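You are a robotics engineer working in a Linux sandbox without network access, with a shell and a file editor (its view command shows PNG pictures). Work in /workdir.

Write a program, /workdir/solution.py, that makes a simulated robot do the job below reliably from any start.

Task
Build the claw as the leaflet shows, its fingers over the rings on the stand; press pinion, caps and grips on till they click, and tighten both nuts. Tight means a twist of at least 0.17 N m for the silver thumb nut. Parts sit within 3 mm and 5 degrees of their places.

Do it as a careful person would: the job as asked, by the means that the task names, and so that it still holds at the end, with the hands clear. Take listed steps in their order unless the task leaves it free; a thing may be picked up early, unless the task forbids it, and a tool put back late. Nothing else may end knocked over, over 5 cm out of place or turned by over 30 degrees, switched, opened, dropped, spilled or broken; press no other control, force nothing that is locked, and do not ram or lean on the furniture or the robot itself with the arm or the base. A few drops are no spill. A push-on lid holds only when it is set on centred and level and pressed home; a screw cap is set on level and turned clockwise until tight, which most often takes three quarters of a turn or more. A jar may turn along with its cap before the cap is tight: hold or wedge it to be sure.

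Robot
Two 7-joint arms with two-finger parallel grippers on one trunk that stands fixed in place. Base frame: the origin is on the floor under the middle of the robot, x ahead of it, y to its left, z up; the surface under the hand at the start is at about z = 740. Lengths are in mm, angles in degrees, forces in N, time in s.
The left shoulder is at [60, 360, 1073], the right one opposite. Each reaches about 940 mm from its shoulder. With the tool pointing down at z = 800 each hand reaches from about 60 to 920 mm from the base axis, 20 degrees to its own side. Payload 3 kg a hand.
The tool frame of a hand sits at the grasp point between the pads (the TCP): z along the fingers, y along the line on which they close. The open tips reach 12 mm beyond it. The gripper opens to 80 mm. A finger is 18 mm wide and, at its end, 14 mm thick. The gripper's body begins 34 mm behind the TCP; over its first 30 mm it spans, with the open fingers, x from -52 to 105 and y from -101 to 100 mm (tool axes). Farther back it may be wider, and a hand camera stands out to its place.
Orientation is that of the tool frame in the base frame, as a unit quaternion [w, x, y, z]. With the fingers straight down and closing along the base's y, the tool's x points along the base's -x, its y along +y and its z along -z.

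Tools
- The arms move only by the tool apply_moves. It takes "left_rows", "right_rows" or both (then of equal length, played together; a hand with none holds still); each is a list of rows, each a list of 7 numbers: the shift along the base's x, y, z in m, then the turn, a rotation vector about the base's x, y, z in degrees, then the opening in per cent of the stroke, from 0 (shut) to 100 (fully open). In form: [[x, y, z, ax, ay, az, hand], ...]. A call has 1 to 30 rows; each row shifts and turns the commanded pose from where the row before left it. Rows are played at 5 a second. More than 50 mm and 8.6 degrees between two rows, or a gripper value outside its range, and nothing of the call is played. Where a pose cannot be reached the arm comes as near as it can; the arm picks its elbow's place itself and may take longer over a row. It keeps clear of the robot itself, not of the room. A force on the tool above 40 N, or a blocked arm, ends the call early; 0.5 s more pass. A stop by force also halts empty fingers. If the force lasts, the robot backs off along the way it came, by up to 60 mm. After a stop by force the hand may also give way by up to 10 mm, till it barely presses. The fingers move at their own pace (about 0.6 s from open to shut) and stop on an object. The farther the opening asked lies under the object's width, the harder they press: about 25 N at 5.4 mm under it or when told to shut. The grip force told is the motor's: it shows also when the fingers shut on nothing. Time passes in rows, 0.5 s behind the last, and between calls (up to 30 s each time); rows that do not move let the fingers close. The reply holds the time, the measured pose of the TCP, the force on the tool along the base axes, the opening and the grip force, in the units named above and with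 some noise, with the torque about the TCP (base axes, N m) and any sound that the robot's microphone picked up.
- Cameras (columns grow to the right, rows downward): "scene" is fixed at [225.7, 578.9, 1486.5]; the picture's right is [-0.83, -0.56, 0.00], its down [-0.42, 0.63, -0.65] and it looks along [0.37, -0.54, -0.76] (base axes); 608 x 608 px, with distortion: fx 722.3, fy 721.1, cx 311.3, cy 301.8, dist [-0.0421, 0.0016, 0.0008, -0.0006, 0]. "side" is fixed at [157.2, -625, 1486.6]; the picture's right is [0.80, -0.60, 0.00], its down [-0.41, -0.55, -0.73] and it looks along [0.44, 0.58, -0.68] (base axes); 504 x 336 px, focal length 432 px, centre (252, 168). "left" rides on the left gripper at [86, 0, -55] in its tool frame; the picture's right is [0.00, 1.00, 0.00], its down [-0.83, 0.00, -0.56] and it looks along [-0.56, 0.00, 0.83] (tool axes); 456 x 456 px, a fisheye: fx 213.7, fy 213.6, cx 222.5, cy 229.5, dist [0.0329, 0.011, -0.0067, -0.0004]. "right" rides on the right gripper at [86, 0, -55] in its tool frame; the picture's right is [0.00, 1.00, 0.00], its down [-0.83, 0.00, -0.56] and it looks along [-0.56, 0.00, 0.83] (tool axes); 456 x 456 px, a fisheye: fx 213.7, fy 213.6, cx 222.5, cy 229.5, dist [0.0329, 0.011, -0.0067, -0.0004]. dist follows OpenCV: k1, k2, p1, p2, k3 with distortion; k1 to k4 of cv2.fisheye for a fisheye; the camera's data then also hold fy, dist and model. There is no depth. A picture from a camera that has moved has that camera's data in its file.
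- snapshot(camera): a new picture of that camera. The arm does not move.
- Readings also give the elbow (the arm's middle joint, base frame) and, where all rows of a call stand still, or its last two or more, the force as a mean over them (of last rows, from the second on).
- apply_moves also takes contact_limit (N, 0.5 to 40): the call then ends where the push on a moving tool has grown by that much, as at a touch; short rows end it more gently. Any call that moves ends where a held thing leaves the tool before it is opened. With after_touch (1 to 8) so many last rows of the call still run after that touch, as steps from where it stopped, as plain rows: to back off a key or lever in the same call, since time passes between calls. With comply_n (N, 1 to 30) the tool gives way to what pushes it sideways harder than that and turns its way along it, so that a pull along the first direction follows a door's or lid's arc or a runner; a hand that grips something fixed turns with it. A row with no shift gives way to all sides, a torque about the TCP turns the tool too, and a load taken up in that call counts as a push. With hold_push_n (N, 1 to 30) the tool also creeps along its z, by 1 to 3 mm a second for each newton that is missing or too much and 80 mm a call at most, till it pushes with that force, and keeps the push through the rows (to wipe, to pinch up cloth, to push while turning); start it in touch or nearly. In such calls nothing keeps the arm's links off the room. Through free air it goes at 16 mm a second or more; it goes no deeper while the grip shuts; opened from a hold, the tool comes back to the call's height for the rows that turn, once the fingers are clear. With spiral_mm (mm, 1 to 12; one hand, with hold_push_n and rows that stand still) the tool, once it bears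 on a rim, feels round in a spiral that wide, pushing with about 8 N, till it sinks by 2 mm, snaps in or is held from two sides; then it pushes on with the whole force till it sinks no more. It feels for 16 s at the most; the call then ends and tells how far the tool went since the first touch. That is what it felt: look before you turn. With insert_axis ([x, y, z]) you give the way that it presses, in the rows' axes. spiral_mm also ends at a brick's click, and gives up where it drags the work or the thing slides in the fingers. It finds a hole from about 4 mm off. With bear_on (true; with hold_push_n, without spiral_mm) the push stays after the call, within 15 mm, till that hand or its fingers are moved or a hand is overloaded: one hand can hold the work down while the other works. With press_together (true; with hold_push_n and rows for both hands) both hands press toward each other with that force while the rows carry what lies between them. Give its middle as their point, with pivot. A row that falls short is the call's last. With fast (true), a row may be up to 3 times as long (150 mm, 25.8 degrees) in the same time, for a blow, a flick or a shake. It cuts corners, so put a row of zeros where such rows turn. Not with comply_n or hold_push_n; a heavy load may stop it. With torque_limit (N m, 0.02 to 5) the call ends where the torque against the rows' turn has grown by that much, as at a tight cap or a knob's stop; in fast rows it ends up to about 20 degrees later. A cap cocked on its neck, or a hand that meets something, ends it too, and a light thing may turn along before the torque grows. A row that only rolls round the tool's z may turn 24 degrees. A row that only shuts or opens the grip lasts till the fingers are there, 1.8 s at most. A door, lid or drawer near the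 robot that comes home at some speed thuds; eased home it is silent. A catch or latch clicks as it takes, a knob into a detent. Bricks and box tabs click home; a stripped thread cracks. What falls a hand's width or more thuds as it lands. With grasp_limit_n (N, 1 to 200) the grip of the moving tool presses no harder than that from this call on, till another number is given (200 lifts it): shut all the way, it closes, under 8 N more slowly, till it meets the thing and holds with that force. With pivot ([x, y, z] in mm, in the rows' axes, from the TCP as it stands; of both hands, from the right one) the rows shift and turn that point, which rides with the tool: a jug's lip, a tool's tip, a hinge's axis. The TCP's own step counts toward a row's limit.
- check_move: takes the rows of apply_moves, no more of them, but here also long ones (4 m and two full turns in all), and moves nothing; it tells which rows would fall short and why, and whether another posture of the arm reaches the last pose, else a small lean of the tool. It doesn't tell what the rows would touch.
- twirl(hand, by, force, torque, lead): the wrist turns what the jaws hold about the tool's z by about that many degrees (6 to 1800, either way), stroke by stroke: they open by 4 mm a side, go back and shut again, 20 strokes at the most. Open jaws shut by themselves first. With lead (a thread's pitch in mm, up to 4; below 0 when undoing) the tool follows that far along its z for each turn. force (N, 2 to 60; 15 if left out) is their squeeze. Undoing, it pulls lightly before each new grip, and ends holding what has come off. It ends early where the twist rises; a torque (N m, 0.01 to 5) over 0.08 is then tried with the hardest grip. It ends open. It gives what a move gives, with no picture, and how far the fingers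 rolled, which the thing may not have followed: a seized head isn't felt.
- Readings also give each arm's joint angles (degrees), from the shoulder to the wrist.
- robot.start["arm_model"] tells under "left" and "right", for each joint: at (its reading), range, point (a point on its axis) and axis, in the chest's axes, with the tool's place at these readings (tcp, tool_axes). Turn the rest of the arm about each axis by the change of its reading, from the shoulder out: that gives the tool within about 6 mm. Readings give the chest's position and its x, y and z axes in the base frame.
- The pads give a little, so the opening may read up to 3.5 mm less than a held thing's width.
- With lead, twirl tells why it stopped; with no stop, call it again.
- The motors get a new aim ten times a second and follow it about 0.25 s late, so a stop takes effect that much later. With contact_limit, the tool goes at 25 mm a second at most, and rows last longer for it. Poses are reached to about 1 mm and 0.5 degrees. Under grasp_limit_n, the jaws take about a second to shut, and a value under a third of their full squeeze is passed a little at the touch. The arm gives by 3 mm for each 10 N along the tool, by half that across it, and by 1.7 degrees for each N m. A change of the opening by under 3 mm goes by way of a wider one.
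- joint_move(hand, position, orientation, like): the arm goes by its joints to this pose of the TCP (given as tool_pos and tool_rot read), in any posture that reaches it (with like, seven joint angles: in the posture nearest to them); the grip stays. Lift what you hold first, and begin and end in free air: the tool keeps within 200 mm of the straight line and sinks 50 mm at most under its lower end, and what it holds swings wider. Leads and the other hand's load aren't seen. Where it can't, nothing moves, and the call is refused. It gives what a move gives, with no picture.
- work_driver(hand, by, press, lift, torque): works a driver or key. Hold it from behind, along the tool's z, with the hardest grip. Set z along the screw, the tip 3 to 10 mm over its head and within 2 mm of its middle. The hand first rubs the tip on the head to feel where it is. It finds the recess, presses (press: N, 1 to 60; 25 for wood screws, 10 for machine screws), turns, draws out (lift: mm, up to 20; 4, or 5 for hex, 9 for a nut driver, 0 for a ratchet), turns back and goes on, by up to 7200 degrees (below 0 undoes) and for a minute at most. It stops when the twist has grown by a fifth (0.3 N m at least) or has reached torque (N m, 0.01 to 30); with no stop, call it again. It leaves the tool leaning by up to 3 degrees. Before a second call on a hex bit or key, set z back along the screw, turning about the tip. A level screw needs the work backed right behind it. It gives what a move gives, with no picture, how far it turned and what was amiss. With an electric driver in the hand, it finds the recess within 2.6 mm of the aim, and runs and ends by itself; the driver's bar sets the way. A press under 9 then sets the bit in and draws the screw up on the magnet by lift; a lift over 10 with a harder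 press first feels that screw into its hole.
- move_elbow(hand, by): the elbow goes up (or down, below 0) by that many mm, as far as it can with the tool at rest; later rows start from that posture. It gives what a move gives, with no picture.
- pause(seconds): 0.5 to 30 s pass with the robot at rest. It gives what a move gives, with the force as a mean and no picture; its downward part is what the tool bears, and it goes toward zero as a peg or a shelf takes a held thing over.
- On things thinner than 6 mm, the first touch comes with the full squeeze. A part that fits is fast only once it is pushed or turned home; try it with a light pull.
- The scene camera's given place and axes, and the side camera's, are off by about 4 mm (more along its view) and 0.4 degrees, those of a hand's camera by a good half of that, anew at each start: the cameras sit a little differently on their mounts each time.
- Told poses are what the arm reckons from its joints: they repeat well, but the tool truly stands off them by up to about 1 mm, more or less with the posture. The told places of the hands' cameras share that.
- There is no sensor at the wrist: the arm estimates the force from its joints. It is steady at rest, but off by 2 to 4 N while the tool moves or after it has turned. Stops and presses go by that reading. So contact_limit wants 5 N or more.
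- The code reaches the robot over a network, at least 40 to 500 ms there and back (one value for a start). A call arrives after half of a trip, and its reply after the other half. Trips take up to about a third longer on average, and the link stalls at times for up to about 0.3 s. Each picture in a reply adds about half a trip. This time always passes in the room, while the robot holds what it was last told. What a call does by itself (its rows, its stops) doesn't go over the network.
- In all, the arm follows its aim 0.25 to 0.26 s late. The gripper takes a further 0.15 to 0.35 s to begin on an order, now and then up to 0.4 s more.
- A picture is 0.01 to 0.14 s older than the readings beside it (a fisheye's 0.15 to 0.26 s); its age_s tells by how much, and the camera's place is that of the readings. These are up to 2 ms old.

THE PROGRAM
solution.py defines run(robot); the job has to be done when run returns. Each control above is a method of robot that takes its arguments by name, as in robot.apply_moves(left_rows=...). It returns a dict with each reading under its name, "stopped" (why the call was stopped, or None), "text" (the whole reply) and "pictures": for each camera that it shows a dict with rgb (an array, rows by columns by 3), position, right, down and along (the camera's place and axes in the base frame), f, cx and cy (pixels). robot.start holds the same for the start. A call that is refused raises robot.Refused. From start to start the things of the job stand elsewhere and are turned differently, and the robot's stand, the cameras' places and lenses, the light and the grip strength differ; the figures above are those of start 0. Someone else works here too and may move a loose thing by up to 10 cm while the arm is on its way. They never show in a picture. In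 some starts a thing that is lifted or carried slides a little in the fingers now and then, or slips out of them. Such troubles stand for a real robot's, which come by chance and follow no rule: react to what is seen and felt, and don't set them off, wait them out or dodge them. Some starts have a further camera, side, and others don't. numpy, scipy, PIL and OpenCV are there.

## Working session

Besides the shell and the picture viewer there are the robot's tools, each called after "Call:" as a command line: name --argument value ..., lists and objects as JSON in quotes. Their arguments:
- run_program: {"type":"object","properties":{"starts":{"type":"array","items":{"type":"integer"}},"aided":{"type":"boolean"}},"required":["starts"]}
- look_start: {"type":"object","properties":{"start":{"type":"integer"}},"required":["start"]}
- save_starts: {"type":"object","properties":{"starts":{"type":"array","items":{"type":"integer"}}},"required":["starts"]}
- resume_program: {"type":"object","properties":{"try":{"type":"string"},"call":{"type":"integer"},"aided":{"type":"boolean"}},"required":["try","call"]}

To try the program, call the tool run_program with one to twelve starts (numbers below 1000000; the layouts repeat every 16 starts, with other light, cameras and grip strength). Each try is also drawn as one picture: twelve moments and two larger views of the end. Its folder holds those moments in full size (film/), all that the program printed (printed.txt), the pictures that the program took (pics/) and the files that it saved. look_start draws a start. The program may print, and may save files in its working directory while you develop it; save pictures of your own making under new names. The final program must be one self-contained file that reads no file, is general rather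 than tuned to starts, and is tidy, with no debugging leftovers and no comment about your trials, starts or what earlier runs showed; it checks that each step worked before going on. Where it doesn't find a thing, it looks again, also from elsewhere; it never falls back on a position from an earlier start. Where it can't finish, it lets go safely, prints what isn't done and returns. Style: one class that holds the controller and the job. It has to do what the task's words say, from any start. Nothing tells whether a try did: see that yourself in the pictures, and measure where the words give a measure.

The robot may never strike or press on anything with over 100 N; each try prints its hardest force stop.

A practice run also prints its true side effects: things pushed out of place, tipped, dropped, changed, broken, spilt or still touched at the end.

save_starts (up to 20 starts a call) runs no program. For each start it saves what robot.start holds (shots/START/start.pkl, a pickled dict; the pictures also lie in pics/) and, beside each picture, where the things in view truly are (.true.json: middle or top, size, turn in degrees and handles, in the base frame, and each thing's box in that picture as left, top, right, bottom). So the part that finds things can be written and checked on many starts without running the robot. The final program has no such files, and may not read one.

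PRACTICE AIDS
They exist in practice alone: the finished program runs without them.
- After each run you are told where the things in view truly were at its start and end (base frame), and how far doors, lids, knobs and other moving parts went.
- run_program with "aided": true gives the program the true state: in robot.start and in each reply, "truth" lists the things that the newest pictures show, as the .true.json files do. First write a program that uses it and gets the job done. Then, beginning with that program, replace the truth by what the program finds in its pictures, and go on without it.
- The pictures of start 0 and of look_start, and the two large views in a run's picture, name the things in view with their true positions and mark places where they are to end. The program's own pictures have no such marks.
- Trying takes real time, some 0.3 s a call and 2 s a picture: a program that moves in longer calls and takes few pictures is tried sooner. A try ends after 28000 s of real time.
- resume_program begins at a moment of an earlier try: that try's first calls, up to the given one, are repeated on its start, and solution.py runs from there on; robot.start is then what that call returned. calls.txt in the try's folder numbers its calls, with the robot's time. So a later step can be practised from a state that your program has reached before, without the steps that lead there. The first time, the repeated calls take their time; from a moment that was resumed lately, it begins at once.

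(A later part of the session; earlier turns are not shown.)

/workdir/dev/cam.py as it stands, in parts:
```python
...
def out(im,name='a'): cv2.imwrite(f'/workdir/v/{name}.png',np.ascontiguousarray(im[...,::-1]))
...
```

```bash
cd /workdir; cp solution.py dev/final_v7.py; ls runs/024_start101 runs/024_start101/film; ls runs/024_start101/pics | wc -l; head -c 5000 runs/024_start101/calls.txt
```

```text
runs/024_start101:
calls.txt
film
film.png
pics
printed.txt
solution.py

runs/024_start101/film:
00_0s.png
01_34s.png
02_96s.png
03_126s.png
04_196s.png
05_273s.png
06_391s.png
07_504s.png
08_628s.png
09_786s.png
10_1111s.png
11_1289s.png
560
1 2.2 s apply_moves
2 4.6 s apply_moves
3 7.5 s apply_moves
4 7.9 s snapshot
5 8.5 s snapshot
6 11.0 s apply_moves
7 11.4 s snapshot
8 12.0 s snapshot
9 14.5 s apply_moves
10 14.8 s snapshot
11 15.4 s snapshot
12 18.4 s apply_moves
13 18.8 s snapshot
14 19.3 s snapshot
15 21.9 s apply_moves
16 22.2 s snapshot
17 22.8 s snapshot
18 25.3 s apply_moves
19 25.6 s snapshot
20 26.2 s snapshot
21 34.0 s apply_moves
22 37.2 s apply_moves
23 37.6 s snapshot
24 42.1 s apply_moves
25 42.4 s snapshot
26 47.1 s apply_moves
27 47.5 s snapshot
28 50.9 s move_elbow
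29 56.5 s apply_moves
30 61.2 s apply_moves
31 61.6 s snapshot
32 66.1 s apply_moves
33 66.5 s snapshot
34 68.0 s move_elbow
35 72.3 s apply_moves
36 72.7 s snapshot
37 95.6 s move_elbow
38 99.5 s apply_moves
39 99.8 s snapshot
40 102.3 s apply_moves
41 102.8 s snapshot
42 105.4 s apply_moves
43 107.0 s apply_moves
44 108.8 s apply_moves
45 111.3 s apply_moves
46 112.5 s apply_moves
47 114.2 s apply_moves
48 117.0 s apply_moves
49 122.5 s apply_moves
50 122.9 s snapshot
51 126.0 s apply_moves
52 126.4 s snapshot
53 129.5 s apply_moves
54 130.0 s snapshot
55 161.0 s apply_moves
56 161.4 s snapshot
57 166.2 s apply_moves
58 166.6 s snapshot
59 171.7 s apply_moves
60 173.2 s apply_moves
61 175.5 s apply_moves
62 178.4 s apply_moves
63 178.8 s snapshot
64 183.2 s apply_moves
65 183.6 s snapshot
66 188.9 s apply_moves
67 191.4 s apply_moves
68 195.9 s apply_moves
69 198.8 s apply_moves
70 199.2 s snapshot
71 199.8 s snapshot
72 202.3 s apply_moves
73 202.6 s snapshot
74 203.2 s snapshot
75 205.7 s apply_moves
76 206.1 s snapshot
77 206.7 s snapshot
78 209.5 s apply_moves
79 209.9 s snapshot
80 210.4 s snapshot
81 212.8 s apply_moves
82 213.1 s snapshot
83 213.7 s snapshot
84 216.2 s apply_moves
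85 216.6 s snapshot
86 217.2 s snapshot
87 226.0 s move_elbow
88 227.9 s apply_moves
89 231.2 s apply_moves
90 231.6 s snapshot
91 236.3 s apply_moves
92 236.7 s snapshot
93 241.2 s apply_moves
94 241.6 s snapshot
95 272.7 s apply_moves
96 275.6 s apply_moves
97 276.0 s snapshot
98 276.6 s snapshot
99 279.2 s apply_moves
100 279.6 s snapshot
101 280.1 s snapshot
102 282.6 s apply_moves
103 283.0 s snapshot
104 283.6 s snapshot
105 286.1 s apply_moves
106 286.4 s snapshot
107 287.0 s snapshot
108 289.5 s apply_moves
109 289.9 s snapshot
110 290.5 s snapshot
111 293.0 s apply_moves
112 293.3 s snapshot
113 293.9 s snapshot
114 296.4 s apply_moves
115 296.8 s snapshot
116 297.4 s snapshot
117 299.8 s apply_moves
118 300.2 s snapshot
119 300.8 s snapshot
120 303.3 s apply_moves
121 303.6 s snapshot
122 304.2 s snapshot
123 315.5 s apply_moves
124 317.1 s move_elbow
125 321.8 s apply_moves
126 322.2 s snapshot
127 327.0 s apply_moves
128 327.4 s snapshot
129 332.1 s apply_moves
130 333.6 s apply_moves
131 335.9 s apply_moves
132 339.2 s apply_moves
133 339.6 s snapshot
134 342.1 s apply_moves
135 342.4 s snapshot
136 347.4 s apply_moves
137 349.0 s apply_moves
138 351.3 s apply_moves
139 355.6 s apply_moves
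140 358.5 s apply_moves
141 358.8 s snapshot
142 359.4 s snapshot
143 361.9 s apply_moves
144 362.2 s snapshot
145 362.8 s snapshot
146 365.3 s apply_moves
147 365.7 s snapshot
148 366.3 s snapshot
149 369.2 s apply_moves
150 369.6 s snapshot
151 370.2 s snapshot
152 372.6 s apply_moves
153 373.1 s snapshot
154 373.7 s snapshot
155 376.2 s apply_moves
156 376.6 s snapshot
157 377.1 s snapshot
158 385.4 s move_elbow
159 387.3 s apply_moves
160 390.6 s apply_moves
161 391.0 s snapshot
162 395.5 s apply_moves
163 395.9 s snapshot
164 397.4 s move_elbow
165 401.9 s apply_moves
166 402.3 s snapshot
167 429.1 s move_elbow
168 434.9 s apply_moves
169 437.7 s apply_moves
170 438.1 s snapshot
171 438.7 s snapshot
172 441.2 s apply_moves
173 441.6 s snapshot
174 442.1 s snapshot
175 444.6 s apply_moves
176 445.0 s snapshot
177 445.6 s snapshot
178 448.2 s apply_moves
179 448.6 s snapshot
180 449.2 s snapshot
181 451.7 s apply_moves
182 452.1 s snapshot
183 452.7 s snapshot
184 455.3 s apply_moves
185 455.7 s snapshot
186 456.3 s snapshot
187 459.0 s apply_moves
188 459.4 s snapshot
189 460.0 s snapshot
190 462.5 s apply_moves
191 462.9 s snapshot
192 463.5 s snapshot
193 466.0 s apply_moves
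194 466.4 s snapshot
195 467.0 s snapshot
196 478.1 s apply_moves
197 479.8 s move_elbow
198 483.1 s apply_moves
199 488.0 s joint_move
200 493.2 s apply_moves
201 493.6 s snapshot
202 498.3 s move_elbow
203 503.2 s apply_moves
204 503.6 s snapshot
205 505.1 s move_elbow
206 508.1 s apply_moves
207 508.4 s snapshot
208 511.6 s apply_moves
209 512.0 s snapshot
210 520.3 s apply_moves
211 523.2 s apply_moves
212 523.6 s snapshot
213 524.2 s snapshot
214 526.7 s apply_moves
215 527.1 s snapshot
216 527.6 s snapshot
217 530.2 s apply_moves
218 530.5 s snapshot
219 531.1 s snapshot
220 534.0 s apply_moves
221 534.4 s snapshot
222 535.0 s snapshot
223 537.5 s apply_moves
224 537.8 s snapshot
225 538.4 s snapshot
226 540.9 s apply_moves
227 541.3 s snapshot
228 541.8 s snapshot
229 550.2 s move_elbow
230 552.
```

View /workdir/runs/024_start101/film.png

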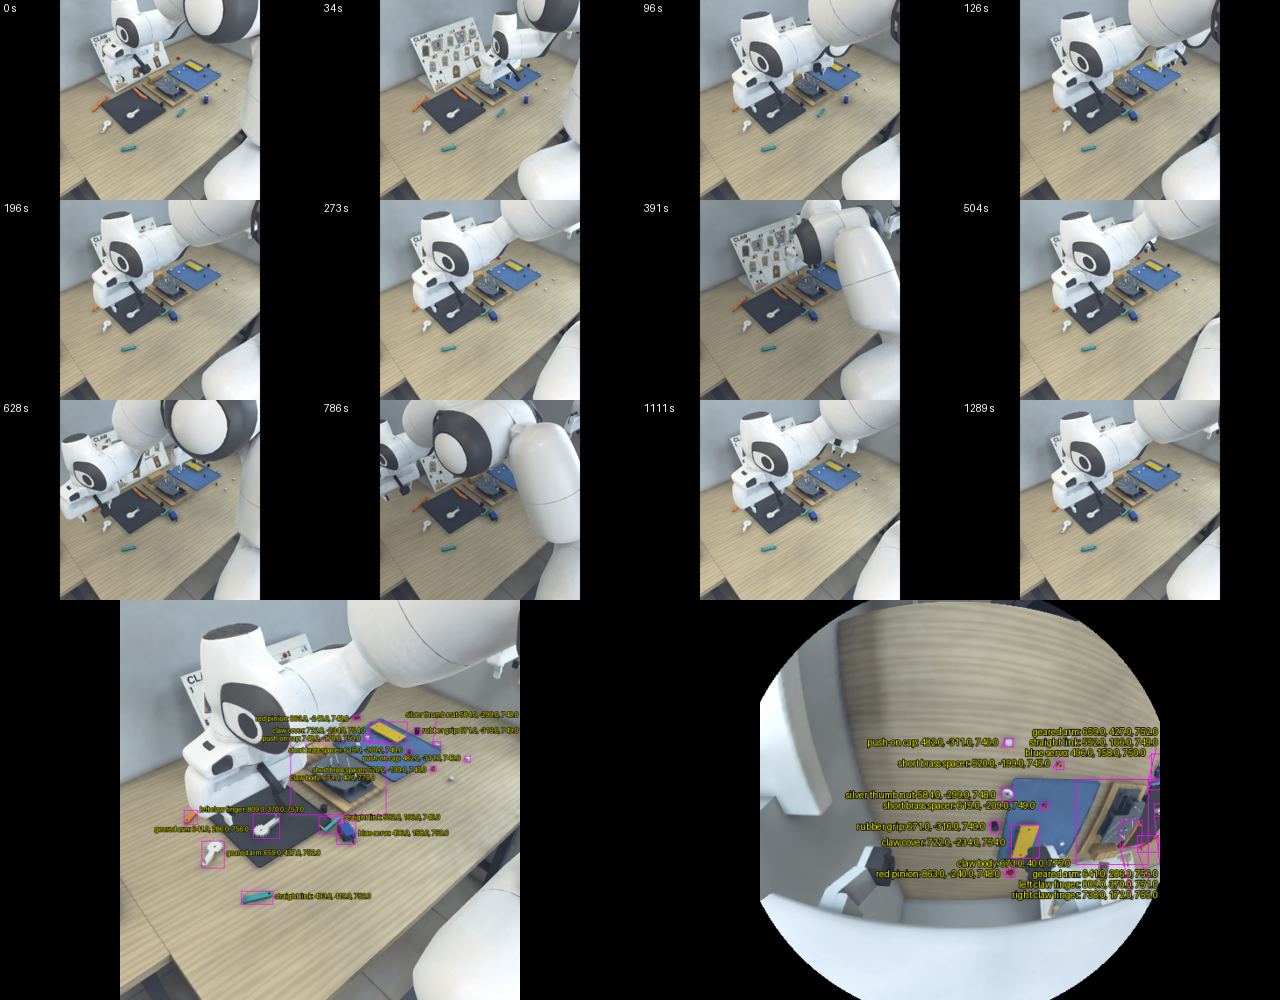

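```bash
cd /workdir && ls runs/024_start101/pics | grep png | sed -n 18,70p | tr '\n' ' '; cat runs/024_start101/pics/$(ls runs/024_start101/pics | grep json | sed -n 30p); cat dev/lib.py; cat dev/build.py dev/x3.py dev/x5.py
```

```text
030_left.png 033_left.png 038_right.png 041_right.png 045_right.png 049_right.png 052_right.png 063_right.png 066_right.png 068_right.png 071_right.png 073_right.png 079_right.png 082_right.png 088_left.png 089_right.png 091_left.png 092_right.png 094_left.png 095_right.png 098_left.png 099_right.png 101_left.png 102_right.png 104_left.png 105_right.png 110_left.png 112_left.png 115_left.png 119_left.png 120_right.png 122_left.png 123_right.png 125_left.png 126_right.png 128_left.png 129_right.png 132_left.png 133_right.png 135_left.png 136_right.png 138_left.png 139_right.png 141_left.png 142_right.png 144_left.png 145_right.png 150_right.png 152_right.png 158_right.png 160_right.png 167_left.png 168_right.png {"position": [463.5, 73.7, 827.8], "right": [-0.9414, 0.3373, 0.0027], "down": [0.1487, 0.4079, 0.9008], "along": [0.3028, 0.8484, -0.4342], "f": 213.7, "cx": 222.5, "cy": 229.5, "fy": 213.6, "dist": [0.0329, 0.011, -0.0067, -0.0004], "model": "fisheye", "age_s": 0.177}import glob,pickle,json,sys,time,os
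sys.path.insert(0,'/workdir/dev')
open('/workdir/dev/_all.py','w').write(''.join(open(_f).read() for _f in sorted(glob.glob('/workdir/src/*.py'))))
exec(compile(open('/workdir/dev/_all.py').read(),'/workdir/dev/_all.py','exec'))
from cam import grid,out,getlog
np.set_printoptions(suppress=True,linewidth=220,precision=2)
NOM=MOUNT
def note(*a): print(*[round(float(x), 2) if isinstance(x, (float, np.floating)) else x for x in a])
def keep(*a): pass
def toolof(rd,h):
    T=np.eye(4); T[:3,:3]=Rotation.from_quat(rd[h+'_tool_rot'],scalar_first=True).as_matrix(); T[:3,3]=rd[h+'_tool_pos']; return T
def mkview(l,mount=NOM):
    h=l['cam']; rd=l['read']; T=toolof(rd,h)
    rgb=l['pic']['rgb'].astype(np.float32)
    return SimpleNamespace(rgb=rgb,lens=l['pic'],tool=T,camera=T@mount,width=rd[h+'_gripper_width'],hand=h,grain=grain(rgb,0.02),tag=l['tag'])
def calls(n,st='*'):
    f=open(glob.glob(f'/workdir/runs/{n:03d}_start{st}/calls.pkl')[0],'rb'); R=[]
    while True:
        try: R.append(pickle.load(f))
        except Exception: return R
def shots(C):
    rd={}; R={}
    for c in C:
        if c['name']=='keep': continue
        if c['name']=='snapshot':
            h=c['args']['camera']; R[c['n']]=dict(cam=h,read=dict(rd),pic=c['reply']['pictures'][h],tag=c['n'],truth=c['reply'].get('truth'))
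        else: rd.update(c['reply'])
    return R
def show(view,items,size=300,pad=8,text='',others=(),gain=1.0,draw=True):
    """items: list of (shape,place); crop round the first"""
    S=[outline(view,s,p,others) for s,p in items]
    at=pixels(view,apply(items[0][1],items[0][0].points)); at=np.clip(at,0,456); lo,hi=at.min(0),at.max(0); c=(lo+hi)/2; w=max(hi-lo)+2*pad; k=size/w
    M=np.array([[-k,0,size/2+k*c[0]],[0,-k,size/2+k*c[1]]]); im=np.clip(cv2.warpAffine(view.rgb,M,(size,size),flags=cv2.INTER_CUBIC)*gain,0,255).astype(np.uint8)
    if draw:
      for s in S:
        for p in s.at@M[:,:2].T+M[:,2]: cv2.circle(im,tuple(np.round(p*16).astype(int)),12,(0,255,0),-1,cv2.LINE_AA,4)
    cv2.putText(im,text,(2,12),0,0.42,(255,0,255)); return im
TK={'blue servo':'servo','geared arm':'arm','straight link':'link','left claw finger':'left finger','right claw finger':'right finger','short brass spacer':'spacer','claw cover':'cover','red pinion':'pinion','push-on cap':'cap','rubber grip':'grip','silver thumb nut':'nut','claw body':'stand'}
TC={'servo':(-5.5,0),'arm':(18.3,0),'link':(25,0),'left finger':(49.5,-13.45),'right finger':(49.5,13.45),'stand':(45,0)}
def truepose(t):
    k=TK[t['name']]; c=TC.get(k,(0,0)); return k,pose(*t['centre'][:2],t['foot_top_z'][0]+(48 if k=='stand' else 0),t['yaw']+90)@pose(-c[0],-c[1])
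def truth(st): return [truepose(t) for t in json.load(open(f'/workdir/shots/{st%16}/pics/000_scene.true.json'))['things']]
def views_of(C):
    S=shots(C); M,O,W=[c['thing'] for c in C if c.get('tag')=='setup'][0][:3]
    def get(n):
        l=S[n]; v=mkview(l,M[l['cam']]); v.tool=pose(*O[v.hand])@v.tool; v.camera=v.tool@M[v.hand]; v.wood=W[v.hand]; v.truth=l['truth']; return v
    return get
def starts_of(n): return sorted(int(d.split('start')[1]) for d in glob.glob(f'/workdir/runs/{n:03d}_start*'))
def tiles(ims,k=4):
    ims=list(ims)
    while len(ims)%k: ims.append(ims[0]*0)
    out(np.vstack([np.hstack(ims[i:i+k]) for i in range(0,len(ims),k)]))
def frame(place,r=40): return (solid([prism(box(-r,r,-r,r),0,1,0.01,0,0)],step=400),place)
import sys,glob
s=''.join(open(f).read() for f in sorted(glob.glob('/workdir/src/*.py')))
if sys.argv[1:]==['final']:
    import re
    s=''.join(l for l in s.splitlines(True) if not re.match(r'\s*(note|keep)\(',l))
else:
    for f in sys.argv[1:]: s+='\n'+open(f'/workdir/dev/{f}.py').read()
    s+=open('/workdir/dev/wrap.py').read()
open('/workdir/solution.py','w').write(s.rstrip()+'\n'); compile(s,'solution.py','exec'); print(len(s.splitlines()),'lines')
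LIMIT = 2000
def run(robot):
    b = ClawBuilder(robot)
    b.build()
    note('END', b.done)
    robot.snapshot(camera='scene')
    keep('final', [v.tool for v in b.overlooks(b.nearer_hand())])
LIMIT = 1750
TRIES = 5
class Dropper(ClawBuilder):
    def insert(self, seat):
        key = tuple(seat[:3, 3])
        if key not in self.seen and self.rng.random() < (self.early if len(self.seen) < 6 else 0.5):
            self.seen.add(key)
            hand, kind = self.carry.hand, self.carry.part.kind
            goal = raised(self.stand @ seat @ pose(yaw=self.carry.turn) @ inverse(self.carry.held), ENTRIES[kind] - RELEASES[kind] + 20)
            goals = self.way(hand, goal)
            rows = [row for a, b in zip([self.tool(hand)] + goals, goals) for row in self.rows(hand, a, b)] + [self.row(hand)] * 3
            k = int(self.rng.uniform(0, len(rows) - 3))
            rows = rows[:k] + [r[:6] + [min((self.width(hand) + 16) / 0.8, 100)] for r in rows[k:k + 3]]
            self.opening[hand] = self.width(hand) + 16
            self.play({hand: rows + [self.row(hand)] * 3})
            note('SETBACK DROP', kind, (inverse(self.stand) @ self.tool(hand))[:3, 3].round())
            raise Setback('dropped')
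        self.seen.add(key)
        super().insert(seat)
    def tighten(self, nut):
        if self.real and len([p for p in self.built if p.kind == 'nut']) == 1: return super().tighten(nut)
        nut.fast = True
def run(robot):
    b = Dropper(robot)
    b.rng = np.random.default_rng(int(sum(np.abs(robot.start['left_tool_pos'])) * 10 + robot.start['pictures']['scene']['f'] * 100))
    b.seen, b.early, b.real = set(), b.rng.choice([0.15, 0.6]), b.rng.random() < 0.4
    while True:
        b.build()
        if b.done or len(b.built) >= len(LEAFLET) or not b.leaflet or b.built and not (b.built[-1].fast and b.built[-1].checked): break
        n = len(b.built); kind = LEAFLET.pop(n)[0]
        note('SETBACK GIVEUP', kind)
        robot.snapshot(camera='scene')
        also = {'servo': ('pinion',), 'arm': RIDERS + ('pinion',), 'link': RIDERS, 'left finger': ('cap', 'grip'), 'right finger': ('cap', 'grip'), 'spacer': ('cover', 'nut'), 'cover': ('nut',)}.get(kind, ())
        LEAFLET[n:] = [s for s in LEAFLET[n:] if s[0] not in also]
        b.carry = None
    note('END', b.done)
    robot.snapshot(camera='scene')
_let_go = ClawBuilder.let_go
def let_go(self, hand, opening=0.0):
    if self.carry and lean(self.tool(hand) @ self.carry.held) > 5:
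        v = self.look(hand); keep('held', (self.carry.part.kind, v.tool @ self.carry.held, v.tool @ self.carry.held, 0)); note('RELEASE')
    _let_go(self, hand, opening)
ClawBuilder.let_go = let_go
```

```bash
cd /workdir && cat src/c_vision.py src/d_table.py
```

```text
# ---------------------------------------------------------------- pictures

def project(lens, points):
    """Pixels of points given in the axes of a hand's fisheye camera."""
    aside = np.hypot(points[..., 0], points[..., 1]) + 1e-9
    angle = np.arctan2(aside, points[..., 2])
    scale = angle * np.polyval(np.r_[lens['dist'][::-1], 1], np.minimum(angle * angle, 2.5)) / aside
    return points[..., :2] * scale[..., None] * (lens['f'], lens['fy']) + (lens['cx'], lens['cy'])


def pixels(view, points):
    return project(view.lens, apply(inverse(view.camera), points))


def sample(image, places, mode=cv2.INTER_LINEAR):
    return cv2.remap(image, places.astype(np.float32), None, mode, borderMode=cv2.BORDER_REPLICATE)


def in_sight(view, points):
    """Which points lie in the picture and are not behind the hand itself."""
    places = pixels(view, points)
    size = np.array(view.rgb.shape[1::-1])
    good = ((places > 5) & (places < size - 6)).all(-1)
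    good &= np.linalg.norm(places - (view.lens['cx'], view.lens['cy']), axis=-1) < 1.1 * view.lens['f']
    eye = apply(inverse(view.tool), view.camera[:3, 3])
    rays = apply(inverse(view.tool), points) - eye + 1e-9
    half = view.width / 2
    blocks = [((-30, -105, -120), (21, 105, -31))]
    for side in (1, -1):
        blocks += [((-9.6, side * (half - 0.3), -5), (9.6, side * (half + 15), 11.8)),
                   ((-11.5, side * (half + 7), -14), (11.5, side * (half + 23), -3.5)),
                   ((-11.5, side * (half + 12), -35), (11.5, side * (half + 28), -13))]
    for corners in blocks:
        first, second = ((np.array(corner) - eye) / rays for corner in corners)
        enter, leave = np.minimum(first, second).max(-1), np.maximum(first, second).min(-1)
        good &= (enter > leave) | (enter > 1) | (leave < 0)
    return good


def outline(view, shape, place, others=()):
    """The edges of a shape at this place that the view shows; others are (shape, place) that may hide them."""
    eye = view.camera[:3, 3]
    points, tangents, weight, ink = edges_seen(shape, apply(inverse(place), eye))
    world = apply(place, points)
    good = in_sight(view, world)
    for other, there in others:
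        good &= ~covered(other, apply(inverse(there), world), apply(inverse(there), eye), 1.0)
    at = pixels(view, world[good])
    ahead = unit(pixels(view, apply(place, points[good] + 0.1 * tangents[good])) - at)
    return SimpleNamespace(view=view, points=points[good], at=at, across=ahead[:, ::-1] * (1, -1),
                           weight=weight[good], ink=ink[good])


def grain(image, floor):
    """Edge direction at each pixel as a doubled angle, of length near 1 wherever the edge is distinct."""
    image = cv2.GaussianBlur(np.log(image + 20), (0, 0), 0.7)
    gx, gy = (cv2.Scharr(image, cv2.CV_32F, *order, scale=1 / 32) for order in ((1, 0), (0, 1)))
    xx, yy, xy = (gx * gx).mean(2), (gy * gy).mean(2), (gx * gy).mean(2)
    power = xx + yy + 1e-12
    return np.dstack([xx - yy, 2 * xy]) / (power + floor * np.sqrt(power))[..., None]


def doubled(normals):
    return np.stack([normals[:, 0] ** 2 - normals[:, 1] ** 2, 2 * normals[:, 0] * normals[:, 1]], -1)


def agreement(views, shape, place, shifts=np.zeros((1, 3)), others=()):
    """How well the pictures' edges follow the shape's, from 0 to 1, for each of these shifts of its place."""
    total, weight = np.zeros(len(shifts)), 5.0
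    for view in views:
        seen = outline(view, shape, place, others)
        if len(seen.at):
            world = apply(place, seen.points)
            slopes = np.stack([pixels(view, world + axis) - seen.at for axis in np.eye(3)])
            field = sample(view.grain, seen.at + np.tensordot(shifts, slopes, 1))
            total += np.tensordot(field, doubled(seen.across) * seen.weight[:, None], 2)
            weight += seen.weight.sum()
    return total / weight


def search(views, shape, places, shifts, others=()):
    """The best shift of each of these places as (agreement, place), the best first."""
    found = []
    for place in places:
        scores = agreement(views, shape, place, shifts, others)
        found.append((scores.max(), pose(*shifts[scores.argmax()]) @ place))
    return sorted(found, key=lambda item: -item[0])


def lattice(reach, step, first=(1, 0, 0), second=(0, 1, 0)):
    ticks = np.arange(-int(reach / step), int(reach / step) + 1) * step
    return (ticks[:, None, None] * np.array(first) + ticks[:, None] * np.array(second)).reshape(-1, 3)


def snap_to_edges(seen, reach):
    """Moves each outline point across its edge to the nearest clear step or stroke in the picture."""
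    steps = np.arange(-reach - 4, reach + 4.01, 0.25)
    profile = sample(seen.view.rgb, seen.at[:, None] + seen.across[:, None] * steps[:, None], cv2.INTER_CUBIC)
    slope = 4 * np.sqrt((ndimage.gaussian_filter1d(profile, 2, axis=1, order=1) ** 2).mean(2))
    bend = -20 * ndimage.gaussian_filter1d(profile.mean(2), 4.5, axis=1, order=2, mode='nearest', truncate=6)
    answer = np.where(seen.ink[:, None] == 0, slope, bend * seen.ink[:, None])[:, 15:-15]
    steps, middle = steps[16:-16], answer[:, 1:-1]
    peaks = (middle > answer[:, :-2]) & (middle >= answer[:, 2:]) & (middle > 0)
    best = (peaks * middle * np.exp(-0.8 * (steps / reach) ** 2)).argmax(1)
    rows = np.arange(len(best))
    before, peak, after = (answer[rows, best + i] for i in range(3))
    offset = steps[best] + np.clip(0.125 * (before - after) / (before - 2 * peak + after - 1e-9), -0.25, 0.25)
    seen.at = seen.at + seen.across * offset[:, None]
    parallel = (sample(seen.view.grain, seen.at[None])[0] * doubled(seen.across)).sum(1)
    parallel = np.where(seen.ink == 0, np.clip(parallel * 1.5, 0, 1), 1)
    seen.trust = peaks[rows, best] * parallel * peak ** 2 / (peak ** 2 + 16)


def refine(views, shape, place, slack, others=(), prior=None, frame=None):
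    """Fits a shape to the pictures' edges, straying from the prior by about the slack (in the frame's six axes).

    Returns the place and the share of the outline that lies on an edge.
    """
    prior = place if prior is None else prior
    state = untwist(inverse(prior) @ place)
    local = np.eye(4) if frame is None else inverse(frame) @ prior
    strays = np.array([untwist(local @ twist(axis) @ inverse(local)) for axis in np.eye(6)]) / np.maximum(slack, 1e-3)
    stiffness, share = strays @ strays.T, 0.0
    for reach in (3, 2, 1.5, 1.25):
        found = [outline(view, shape, prior @ twist(state), others) for view in views]
        found = [seen for seen in found if len(seen.at)]
        if not found:
            break
        for seen in found:
            snap_to_edges(seen, reach)

        def misses(trial):
            return np.concatenate([((pixels(seen.view, apply(prior @ twist(trial), seen.points)) - seen.at)
                                    * seen.across).sum(1) for seen in found])

        weight = np.concatenate([seen.weight for seen in found])
        trust = weight * np.concatenate([seen.trust for seen in found])
        miss = misses(state)
        slopes = np.stack([(misses(state + 0.01 * axis) - miss) / 0.01 for axis in np.eye(6)], 1)
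        for _ in range(5):
            pull = slopes.T * trust / (1 + (miss / (0.3 * reach)) ** 2) / 0.5 ** 2
            step = -np.linalg.solve(pull @ slopes + stiffness, pull @ miss + stiffness @ state)
            state, miss = state + step, miss + slopes @ step
        share = (trust * np.exp(-(miss / 0.8) ** 2)).sum() / (weight.sum() + 3)
    return prior @ twist(state), share


def fit_held(view, kind, held):
    """The place in the tool of a part that was gripped so, and the share of its outline that lies on an edge."""
    shape, place, jaw_plane = SHAPES[kind], view.tool @ held, view.tool[:3, ::2].T
    if kind == 'pinion':
        place = search([view], shape, [place @ pose(yaw=yaw) for yaw in range(-8, 9)], lattice(0, 1))[0][1]
    if PERIODS[kind] < 180:
        seen, share = refine([view], shape, place, (0.2, 0.2, 0.5, 0.3, 0.3, kind == 'pinion'))
        return inverse(view.tool) @ seen, share
    slack = 0.2 if kind == 'servo' else 0.6, 0.3, 0.3, 0.3, 0.3, 1
    seen, share = refine([view], shape, place, slack, frame=view.tool)
    tipped = [view.tool @ pose(z=8, pitch=pitch) @ pose(z=-8) @ held for pitch in range(-8, 9)]
    start = search([view], shape, tipped, lattice(3.5, 0.5, *jaw_plane))[0][1]
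    slid, better = refine([view], shape, start, (2, 0.3, 2, 0.3, 3, 1), prior=place, frame=view.tool)
    if better > share + 0.04:
        seen, share = slid, better
    return inverse(view.tool) @ seen, share


def pad_edges(width):
    """Points on the edges of the dark jaw pads (tool axes), and a step off the pad from each."""
    points, outward = [], []
    for side in (1, -1):
        for start, end, off in (((9, 9, -2.5), (9, 9, 8.5), (0, 1, 0)), ((6, 8, -4.5), (-7, 8, -4.5), (0, 1, 0)),
                                ((9, 1, 10.6), (9, 7.5, 10.6), (0, 0, 1)),
                                ((-8.3, 1.5, -4.5), (-8.3, 6.5, -4.5), (-1, 0, 0))):
            points.append((np.linspace(start, end, 12) + (0.3, width / 2, -1.5)) * (1, side, 1))
            outward.append(np.tile(np.multiply(off, (1, side, 1)), (12, 1)))
    return np.array(points), np.array(outward)


def fit_mount(views, mount):
    """Shifts the camera's mount, and turns it about the tool's z, till the pads lie as in the pictures."""
    image = cv2.GaussianBlur(np.mean([view.rgb.mean(2) for view in views], 0), (0, 0), 0.6)
    points, outward = pad_edges(np.mean([view.width for view in views]))

    def moved(state):
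        return pose(yaw=state[3]) @ mount @ pose(*state[:3])

    def places(state, where=points):
        return project(views[0].lens, apply(inverse(moved(state)), where))

    state = np.zeros(4)
    across = unit(np.gradient(places(state), axis=1))[..., ::-1] * (1, -1)
    across *= np.sign((across * (places(state, points + outward) - places(state))).sum(-1, keepdims=True))
    across = across.reshape(-1, 2)
    shifts = np.mgrid[-7:7.1:0.5, -7:7.1:0.5, -12:12.1:1].reshape(3, -1).T
    at = project(views[0].lens, apply(inverse(mount), points.reshape(-1, 3)) - shifts[:, None])
    contrast = np.log((sample(image, at + 1.2 * across) + 10) / (sample(image, at - 1.2 * across) + 10))
    state[:3] = shifts[np.minimum(contrast, 0.6).sum(1).argmax()]
    steps = np.arange(-1.5, 1.51, 0.125)
    for _ in range(4):
        at = places(state).reshape(-1, 2)
        line = at[:, None] + across[:, None] * steps[:, None]
        rise = np.subtract(*(sample(image, line + half * across[:, None], cv2.INTER_CUBIC) for half in (0.5, -0.5)))
        top = np.maximum(rise - 0.75 * rise.max(1, keepdims=True), 0)
        offset = top @ steps / (top.sum(1) + 1e-6)
        weight = np.clip(rise.max(1) / 10, 0, 1) / np.sqrt(1 + (offset / 0.5) ** 2)
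        slopes = np.stack([((places(state + 0.01 * axis).reshape(-1, 2) - at) * across).sum(1) / 0.01
                           for axis in np.eye(4)], 1)
        state += np.linalg.lstsq(slopes * weight[:, None], offset * weight, rcond=None)[0]
    return moved(state)


def tune_mount(views, mount, stand):
    """Corrects the mount till all views put the stand in one level place; returns the mount and that place."""
    seen = []
    for view in views:
        place = search([view], SHAPES['stand'], [stand], lattice(6, 0.5))[0][1]
        seen.append(inverse(view.camera) @ refine([view], SHAPES['stand'], place, (3, 3, 3, 1, 1, 3))[0])

    def misses(state):
        apart = [untwist(inverse(stand @ pose(*state[6:])) @ view.tool @ twist(state[:6]) @ mount @ local)
                 for view, local in zip(views, seen)]
        return np.append(np.divide(apart, (0.15, 0.15, 0.3, 0.1, 0.1, 0.1)), state[:6] / (0.3, 0.3, 0.01, 1, 1, 0.01))

    state = least_squares(misses, np.zeros(10)).x
    return twist(state[:6]) @ mount, stand @ pose(*state[6:])


# ---------------------------------------------------------------- the table from above

TABLE = 740.0
DECK = TABLE + 48
CORNER = np.array([260, -624])
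SIZE = (800, 1248)


def whiten(views):
    """Gives each view the gain that turns the table's wood to a grey of 1."""
    for hand in {view.hand for view in views}:
        own = [view for view in views if view.hand == hand]
        colours = np.vstack([cv2.blur(view.rgb, (5, 5))[30:260:5, 120:340:5].reshape(-1, 3) for view in own]) + 1
        tints = np.log(colours[:, ::2] / colours[:, 1:2])
        warm = (tints[:, 0] - tints[:, 1] > 0.05) & (colours[:, 1] > 50)
        wood = np.median(colours[warm, 1]) * np.exp(np.insert(np.median(tints[warm], 0), 1, 0))
        for view in own:
            view.wood = wood


def from_above(views, heights):
    """The views blended on a surface, a pixel to the mm: its tints, and the grain of its edges."""
    ground = level(np.mgrid[3.5:SIZE[0]:8, 3.5:SIZE[1]:8].reshape(2, -1).T + CORNER, np.min(heights))
    ground = ground.reshape(SIZE[0] // 8, -1, 3)
    above = np.broadcast_to(np.float32(heights - np.min(heights)), SIZE)
    total = np.full(SIZE + (6,), 1e-12, np.float32) * np.float32((1, 1, 1, 0, 0, 1))
    for view in views:
        steep = unit(view.camera[:3, 3] - ground)[..., 2]
        steep *= (steep > 0.55) & ndimage.binary_erosion(in_sight(view, ground))
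        for rows, columns in ndimage.find_objects(np.uint8(steep > 0)):
            fine = np.s_[8 * rows.start:8 * rows.stop, 8 * columns.start:8 * columns.stop]
            low, high = (pixels(view, ground[rows, columns] + (0, 0, z)) for z in (0, 1))
            places, slopes, share = (cv2.resize(np.float32(item), None, fx=8, fy=8)
                                     for item in (low, high - low, steep[rows, columns] ** 14))
            image = sample(view.rgb, places + slopes * above[fine][..., None])
            layers = [image / np.float32(view.wood), grain(image, 0.02), np.ones_like(share)]
            total[fine] += np.dstack(layers) * share[..., None]
    total /= total[..., 5:]
    tints = tint(cv2.blur(total[..., :3], (3, 3)))
    tints[..., 2] -= lighting(tints)
    return SimpleNamespace(tints=tints, grain=total[..., 3:5] * np.float32((-1, 1)))


def lighting(tints):
    """The lightness of the wood round each pixel."""
    coarse = tints[4::8, 4::8]
    wood = np.float32((np.abs(coarse[..., :2]) < (0.05, 0.07)).all(-1) & coarse[..., :2].any(-1))
    light, weight = (cv2.GaussianBlur(layer, (0, 0), 6) for layer in (coarse[..., 2] * wood, wood))
    return cv2.resize(light / (weight + 1e-3), None, fx=8, fy=8)


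def tint(colours):
    """Redness, blueness and lightness, as logarithms."""
    red, green, blue = np.moveaxis(np.log(np.maximum(colours, 0) + 0.08), -1, 0)
    return np.stack([red - green, blue - green, (red + green + blue) / 3], -1)


def likeness(tints, kind):
    shades = np.float32(COLOURS[kind]).reshape(-1, 2, 3)
    return np.exp(-0.5 * np.min([(((tints - colour) / spread) ** 2).sum(-1) for colour, spread in shades], 0))


def nearest(views, point, count):
< truncated lines 290-316 >
...d), 246, 218, range(-90, 90, 3))
        close = nearest(views, place[:3, 3], 4)
        place = search(close, SHAPES[kind], [place @ pose(yaw=yaw) for yaw in (-1, 0, 1)], lattice(3, 1))[0][1]
        trays.append((SHAPES[kind], refine(close, SHAPES[kind], place, (3, 3, 0, 0, 0, 2))[0]))
    return trays


def find_stand(views, trays):
    """The place of the stand, and the share of its outline that was seen."""
    dark = likeness(from_above(views, DECK).tints, 'stand')
    for _, place in trays:
        paint(dark, apply(place, level(box(-140, 140, -125, 125), 0)), 0)
    middle = best_rectangle(dark, 150, 116, range(-45, 46, 3))
    close = nearest(views, middle[:3, 3], 3)
    places = [middle @ pose(yaw=yaw) @ pose(-13, 0, DECK - TABLE) for yaw in np.arange(-7.5, 8, 0.75)]
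    place = search(close, SHAPES['stand'], places, lattice(16, 1))[0][1]
    return refine(close, SHAPES['stand'], place, (3, 3, 0, 0, 0, 2))


def find_leaflet(views, stand):
    """The middle of the leaflet's foot, which is where the paper begins beyond the stand."""
    tints = from_above(views, TABLE).tints
    paper = np.minimum(tints[..., 2], 0.6) + 2 * np.minimum(tints[..., 1] - tints[..., 0], 0.15)
    grid = np.stack(np.meshgrid(np.arange(150, 330), np.arange(-380, 381, 4), [0], indexing='ij'), -1)[:, :, 0]
    found = []
    for yaw in np.arange(-12, 12.1, 0.5):
        frame = pose(*stand[:2, 3], TABLE, yaw)
        strip = sample(paper, (apply(frame, grid)[..., :2] - CORNER)[..., ::-1])
        rise = ndimage.uniform_filter1d(np.clip(strip[4:] - strip[:-4], -0.3, 0.3), 105, axis=1, mode='constant')
        row, column = np.unravel_index(rise.argmax(), rise.shape)
        found.append((rise.max(), frame @ pose(*grid[row + 2, column])))
    foot, slope = max(found, key=lambda item: item[0])[1], pose(pitch=-63)
    sheet = search(views, SHAPES['sheet'], [foot @ slope], lattice(10, 1))[0][1]
    sheet = refine(views, SHAPES['sheet'], sheet, (3, 3, 0, 0, 0, 1), frame=foot)[0]
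    return sheet @ inverse(slope)


def cells_of(points):
    return tuple(np.moveaxis(np.clip(points[..., :2] - CORNER + 0.5, 0, np.array(SIZE) - 1).astype(int), -1, 0))


def relief_of(things):
    """The heights of the table and of upright things on it."""
    relief = np.full(SIZE, TABLE, np.float32)
    tops = [apply(place, level(body.outline, body.high)) for shape, place in things for body in shape.prisms]
    for top in sorted(tops, key=lambda points: points[0, 2]):
        paint(relief, top, top[0, 2])
    return relief


def lyings(relief, kind, place):
    """The ways in which the part may lie here: flat on most of the ground under it, or over a step in it."""
    centre, points = apply(place, SHAPES[kind].centre), apply(place, SHAPES[kind].points)
    lifts, low = relief[cells_of(points)] - points[:, 2], points[:, 2].min()
    ground = np.percentile(relief[cells_of(points[points[:, 2] < low + 1.5])], 50, method='nearest')
    found = [pose(z=ground - low) @ place]
    faces = ConvexHull(np.vstack([np.c_[(points - centre)[:, :2], lifts], (0, 0, lifts.min() - 50)])).equations
    faces = faces[faces[:, 2] > 0.75]
    for spot in ((0, 0), (3, 0), (-3, 0), (0, 3), (0, -3))[:5 * len(faces)]:
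        x, y, z, offset = faces[((faces[:, :2] @ spot + faces[:, 3]) / faces[:, 2]).argmax()]
        tip = unit(np.array([-y, x, 0])) * np.degrees(np.arccos(min(z, 1)))
        lying = twist(np.r_[centre - (0, 0, offset / z), tip]) @ pose(*-centre) @ place
        if all(np.abs(untwist(inverse(other) @ lying)).max() > 1.5 for other in found):
            found.append(lying)
    return found


def inside_of(kind):
    """Points just under the top of a part's main body, beside the label if it has one."""
    body = SHAPES[kind].prisms[0]
    points = np.argwhere(body.depth[::6, ::6] > (0 if kind == 'pinion' else 2)) * 6 * SHAPES[kind].cell + body.corner
    return level(points[(points[:, 0] > -2) | (kind != 'servo')], body.high - 2)


def colour_match(views, kind, place):
    """How much of the part's silhouette has the part's colour, from 0 to 1."""
    points = apply(place, inside_of(kind))
    likes = [likeness(tint(sample(view.rgb, pixels(view, points)[None])[0] / view.wood), kind)[in_sight(view, points)]
             for view in views]
    return np.mean(np.concatenate(likes + [[0]]) > 0.08)


def sightings(layer, kind, rest, allowed, count):
    """Places where the table, seen from above, shows the part's colour and its outline in this resting pose."""
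    points, tangents, _, _ = edges_seen(SHAPES[kind], apply(inverse(rest), (0, 0, 1e4)))
    points, tangents, inner = apply(rest, points), tangents @ rest[:3, :3].T, apply(rest, inside_of(kind))
    height = 2 * round(np.percentile(points[:, 2], 60) / 2)
    some = np.flatnonzero(np.abs(points[:, 2] - height) < 5)
    some = some[::len(some) // 70 + 1]
    top = layer(height)
    grains, colour = top.grain.view(np.complex64)[..., 0], np.minimum(1.5 * likeness(top.tints, kind) ** 0.5, 1)
    radius = np.linalg.norm(points[:, :2], axis=1).max()
    period = max(PERIODS[kind], 1) if abs(rest[2, 2]) > 0.99 else 360
    yaws = np.arange(0, period, min(130 / radius, 9 if period > 36 else 4))
    busy = np.abs(cv2.blur(np.abs(grains), (int(radius) + 8,) * 2))
    gate = (cv2.blur(colour, (11, 11)) * busy ** 0.5 * allowed).ravel()
    middles = np.flatnonzero(gate > 0.1)
    middles = np.sort(middles[np.argsort(-gate[middles])[:min(500000 // len(yaws), 30000)]])

    def under(image, offsets):
        return image.take(middles[:, None] + np.round(offsets[:, :2]).astype(int) @ (SIZE[1], 1), mode='clip')

    scores = []
    for yaw in yaws:
        wanted = doubled(apply(pose(yaw=yaw + 90), tangents[some])) @ (1, -1j)
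        edges = (under(grains, apply(pose(yaw=yaw), points[some])) @ np.complex64(wanted / np.abs(wanted).sum())).real
        filled = under(colour, apply(pose(yaw=yaw), inner[::len(inner) // 24 + 1])).mean(1)
        scores.append((edges + (0.5 if kind == 'pinion' else 0.02)) * filled ** 2)
    scores, middles, places = np.array(scores), np.stack(np.unravel_index(middles, SIZE), -1) + CORNER, []
    while len(places) < count and scores.max(initial=0) > 0.05:
        turn, best = np.unravel_index(scores.argmax(), scores.shape)
        places.append(pose(*middles[best], 0, yaws[turn]) @ rest)
        scores[np.ix_(np.abs(wrap(yaws - yaws[turn], period)) < 90,
                      np.linalg.norm(middles - middles[best], axis=1) < max(10, 0.7 * radius))] = 0
    return places


def fit_part(views, kind, rest, places, reach, others=()):
    """Fits a part within this reach of the best of some places, which may be tipped off its resting pose."""
    shape, fits = SHAPES[kind], []
    turn = 5 if PERIODS[kind] or abs(rest[2, 2]) < 0.99 else 0
    for place in places:
        tipped = lean(place @ inverse(rest)) > 1
        turns = [place @ pose(yaw=yaw) for yaw in (range(-18, 18, 3) if kind == 'pinion' else [0])]
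        start = search(views, shape, turns, lattice(reach, 0.5), others)[0][1]
        slack = (3, 3, 0.5, 2, 2, turn) if tipped else (3, 3, 0, 0, 0, turn)
        fitted, share = refine(views, shape, start, slack, others, frame=pose(*apply(start, shape.centre)))
        turned = pose(yaw=heading(fitted @ inverse(place))) @ rest
        share *= (0.9 if tipped else 1) * (1.4 if kind == 'pinion' else 1)
        fits.append(SimpleNamespace(kind=kind, place=fitted, share=share, moves=0,
                                    rest=pose(*apply(fitted, shape.centre) - apply(turned, shape.centre)) @ turned))
    part = max(fits, key=lambda fit: fit.share)
    part.score = part.share * colour_match(views, kind, part.place) ** 0.5 * (1 if lean(rest) < 0.01 else 0.8)
    return part


def fit_overturned(view, part):
    """The best fit of a part near its place, among all its resting poses."""
    shape, fits = SHAPES[part.kind], []
    foot = pose(*middle_of(part)[:2], apply(part.place, shape.points)[:, 2].min())
    yaws = np.arange(0, 360, 180 / np.ptp(shape.points, axis=0).max())
    for rest in RESTS[part.kind]:
        best = search([view], shape, [foot @ pose(yaw=yaw) @ rest for yaw in yaws], lattice(8, 1))[:3]
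        fits += [fit_part([view], part.kind, place, [place], 1) for _, place in best]
    return max(fits, key=lambda fit: fit.share)


def shows_hole(view, part):
    """Whether a cap or grip has a dark spot where its closed top should be."""
    top = part.place @ pose(z=SHAPES[part.kind].prisms[-1].high)
    circles = apply(top, [level(arc(0, 0, radius), 0) for radius in (1.2, 4.3)])
    middle, ring = np.median(sample(view.rgb, pixels(view, circles)).mean(2), 1) + 3
    return unit(apply(inverse(top), view.camera[:3, 3]))[2] > 0.5 and middle < 0.8 * ring


def find_parts(views, relief, wanted, floor, upright=False):
    """All that may be a wanted part on ground of about this height; upright leaves out those that lie otherwise."""
    layer = lru_cache(2)(lambda height: from_above(views, np.clip(relief, floor, floor + 4) + height))
    allowed, found = (relief >= floor) & (relief < floor + 12.3), []
    for kind, count in wanted.items():
        for rest in RESTS[kind][:1 if upright else None]:
            for place in sightings(layer, kind, rest, allowed, count + 4):
                close = nearest(views, apply(place, SHAPES[kind].centre) + (0, 0, floor), 4)
                close = [view for view in close if view.hand == close[0].hand]
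                found.append(fit_part(close[:3], kind, place, lyings(relief, kind, place), 2.5))
    return found


def patches(view, kind, known):
    """A picture that is 1 in patches of the part's colour, -1 outside them, and 0 on the known things."""
    tints = tint(cv2.blur(view.rgb, (3, 3)) / view.wood)
    rivals = [likeness(tints, other) for other in COLOURS if COLOURS[other] != COLOURS[kind]]
    own = ndimage.binary_opening(likeness(tints, kind) > np.max(rivals, 0).clip(0.003))
    labels, _ = ndimage.label(ndimage.binary_closing(own, iterations=2))
    own = (np.bincount(labels.ravel()) < 4 * np.ptp(SHAPES[kind].points, axis=0).max() ** 2)[labels] & (labels > 0)
    image = np.float32(own)
    if kind == 'servo':
        foot_or_label = likeness(tints, 'grip') + likeness(tints, 'dark tray') + likeness(tints, 'cap') > 0.2
        own = own | foot_or_label & (ndimage.distance_transform_edt(~own) < 25)
        image = np.maximum(image, np.float32(0.4 * own))
    for shape, place in known:
        for body, share in product(shape.prisms, (0, 0.5, 1)):
            rim = apply(place, level(body.outline, body.low + share * (body.high - body.low)))
            cv2.fillPoly(image, [np.int32(pixels(view, rim) + 0.5)], 0)
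    return cv2.GaussianBlur(image - ~own, (0, 0), 1.5)


def wander(views, images, relief, shape, middles, random):
    """Poses of a shape's middle, the best first, that have wandered at random till the shape covers the patches."""
    points, normals = surface(shape, 90)

    def cover(middles, turns):
        axes = turns.transpose(0, 2, 1)
        world, facing = middles[:, None] + (points - shape.centre) @ axes, normals @ axes
        total = -np.clip(relief[cells_of(world)] - world[..., 2] - 1, 0, 8) / 4
        for view, image in zip(views, images):
            toward = facing @ unit(view.camera[:3, 3] - middles)[..., None]
            total += np.maximum(toward[..., 0], 0) * sample(image, pixels(view, world))
        return total.mean(1)

    turns = Rotation.from_quat(random.normal(size=(len(middles), 4))).as_matrix()
    scores = cover(middles, turns)
    radii = np.sqrt(points.var(0).sum() - points.var(0))
    for step, count in np.geomspace((10, len(middles)), (0.7, 150), 300):
        shifts, spins = step * random.normal(size=(2, len(scores), 3)) * random.random((2, len(scores), 1))
        moved, turned = middles + shifts, turns @ Rotation.from_rotvec(spins / radii).as_matrix()
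        tried = cover(moved, turned)
        better = (tried > scores) & (moved[:, 2] < DECK + 40)
        middles[better], turns[better], scores[better] = moved[better], turned[better], tried[better]
        middles, turns, scores = (item[np.argsort(-scores)[:int(count)]] for item in (middles, turns, scores))
    while True:
        best = scores.argmax()
        yield np.vstack([np.c_[turns[best], middles[best]], (0, 0, 0, 1)])
        scores[(np.linalg.norm(middles - middles[best], axis=1) < 6) & ((turns * turns[best]).sum((1, 2)) > 2.8)] -= 9


def find_tumbled(views, relief, kind, point, known):
    """All that may be this part at any slant near a point: it is laid over patches of its colour, then onto edges."""
    shape, random = SHAPES[kind], np.random.default_rng(0)
    images = [patches(view, kind, known) for view in views]
    faces, normals = surface(shape, 90)
    core = faces - 1.5 * normals

    def coloured(points):
        return np.mean([(sample(image, pixels(view, points)) > -0.1) & in_sight(view, points)
                        for view, image in zip(views, images)], 0)

    def fit(middle):
        place = middle @ pose(roll=180 * (kind in TWO_FACED and lean(middle) > 90)) @ pose(*-shape.centre)
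        place = search(views, shape, [place], np.mgrid[-3:4, -3:4, -6:7].reshape(3, -1).T)[0][1]
        place = refine(views, shape, place, (2, 2, 2, 8, 8, 8), frame=middle)[0]
        part, points = fit_part(views, kind, place, [place], 1), apply(place, shape.points)
        likely = (0.8 - lean(place) / 2500) * (1 if points[:, 2].min() > TABLE - 3 else 0.5)
        part.score = part.share * likely * min(1.4 * coloured(apply(place, core)[None]).mean(), 1) ** 2
        return part

    def refit(part, change):
        return fit(part.place @ pose(*shape.centre) @ change)

    spots = random.uniform((-135, -135, 2), (135, 135, 85), (400, 400, 3)) + (*point[:2], TABLE)
    spots = spots[(coloured(spots) > 0.6) & (spots[..., 2] > relief[cells_of(spots)])]
    if not len(spots):
        return []
    middles = wander(views, images, relief, shape, random.choice(spots, 2000), random)
    found = [fit(middle) for middle in islice(middles, 10)]
    found += [refit(part, pose(roll=roll)) for part in found[:1] + best_of(found, 2) for roll in range(30, 360, 30)]
    for _ in range(20):
        found.append(refit(*best_of(found, 1), twist(random.normal(0, (1, 1, 1, 8, 8, 5)))))
    return found


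def best_of(parts, count):
    return sorted(parts, key=lambda part: -part.score)[:count]


def middle_of(part):
    return apply(part.place, SHAPES[part.kind].centre)


def hidden(part, tool, things):
    """Whether these things hide much of a part from the camera of a hand at this pose."""
    points, eye = apply(part.place, SHAPES[part.kind].points[::11]), (tool @ MOUNT)[:3, 3]
    behind = [covered(shape, apply(inverse(place), points), apply(inverse(place), eye), -1) for shape, place in things]
    return np.any(behind, 0).mean() > 0.4


def solids(parts, frame=np.eye(4)):
    return [(SHAPES[part.kind], frame @ part.place) for part in parts]
```

```bash
cd /workdir/dev && cat > pv.py <<'E'
# pv.py RUN ST n... : tiles of the program's pictures
import sys,glob,cv2,numpy as np
from cam import out
run,st=sys.argv[1:3]; ims=[]
for n in sys.argv[3:]:
    f=glob.glob(f'/workdir/runs/{int(run):03d}_start{st}/pics/{int(n):03d}_*.png')[0]
    im=cv2.imread(f)[...,::-1].copy(); cv2.putText(im,f.split('/')[-1],(2,14),0,0.5,(255,0,255)); ims.append(im)
while len(ims)%3: ims.append(ims[0]*0)
out(np.vstack([np.hstack(ims[i:i+3]) for i in range(0,len(ims),3)]))
E
python pv.py 24 101 49 52 63 66 68 71 73 79 82; grep -n "def out" -A6 cam.py
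```

```text
60:def out(im,name='a'): cv2.imwrite(f'/workdir/v/{name}.png',np.ascontiguousarray(im[...,::-1]))
61-def getlog(n,st='*'):
62-    import glob
63-    return pickle.load(open(glob.glob(f'/workdir/runs/{n:03d}_start{st}/log.pkl')[0],'rb'))
64-def ruled(im,w,h,res,step=10,cx=0,cy=0):
65-    im=im.copy(); H,W=im.shape[:2]; ov=im.copy()
66-    for y in range(-300,301,step):
```

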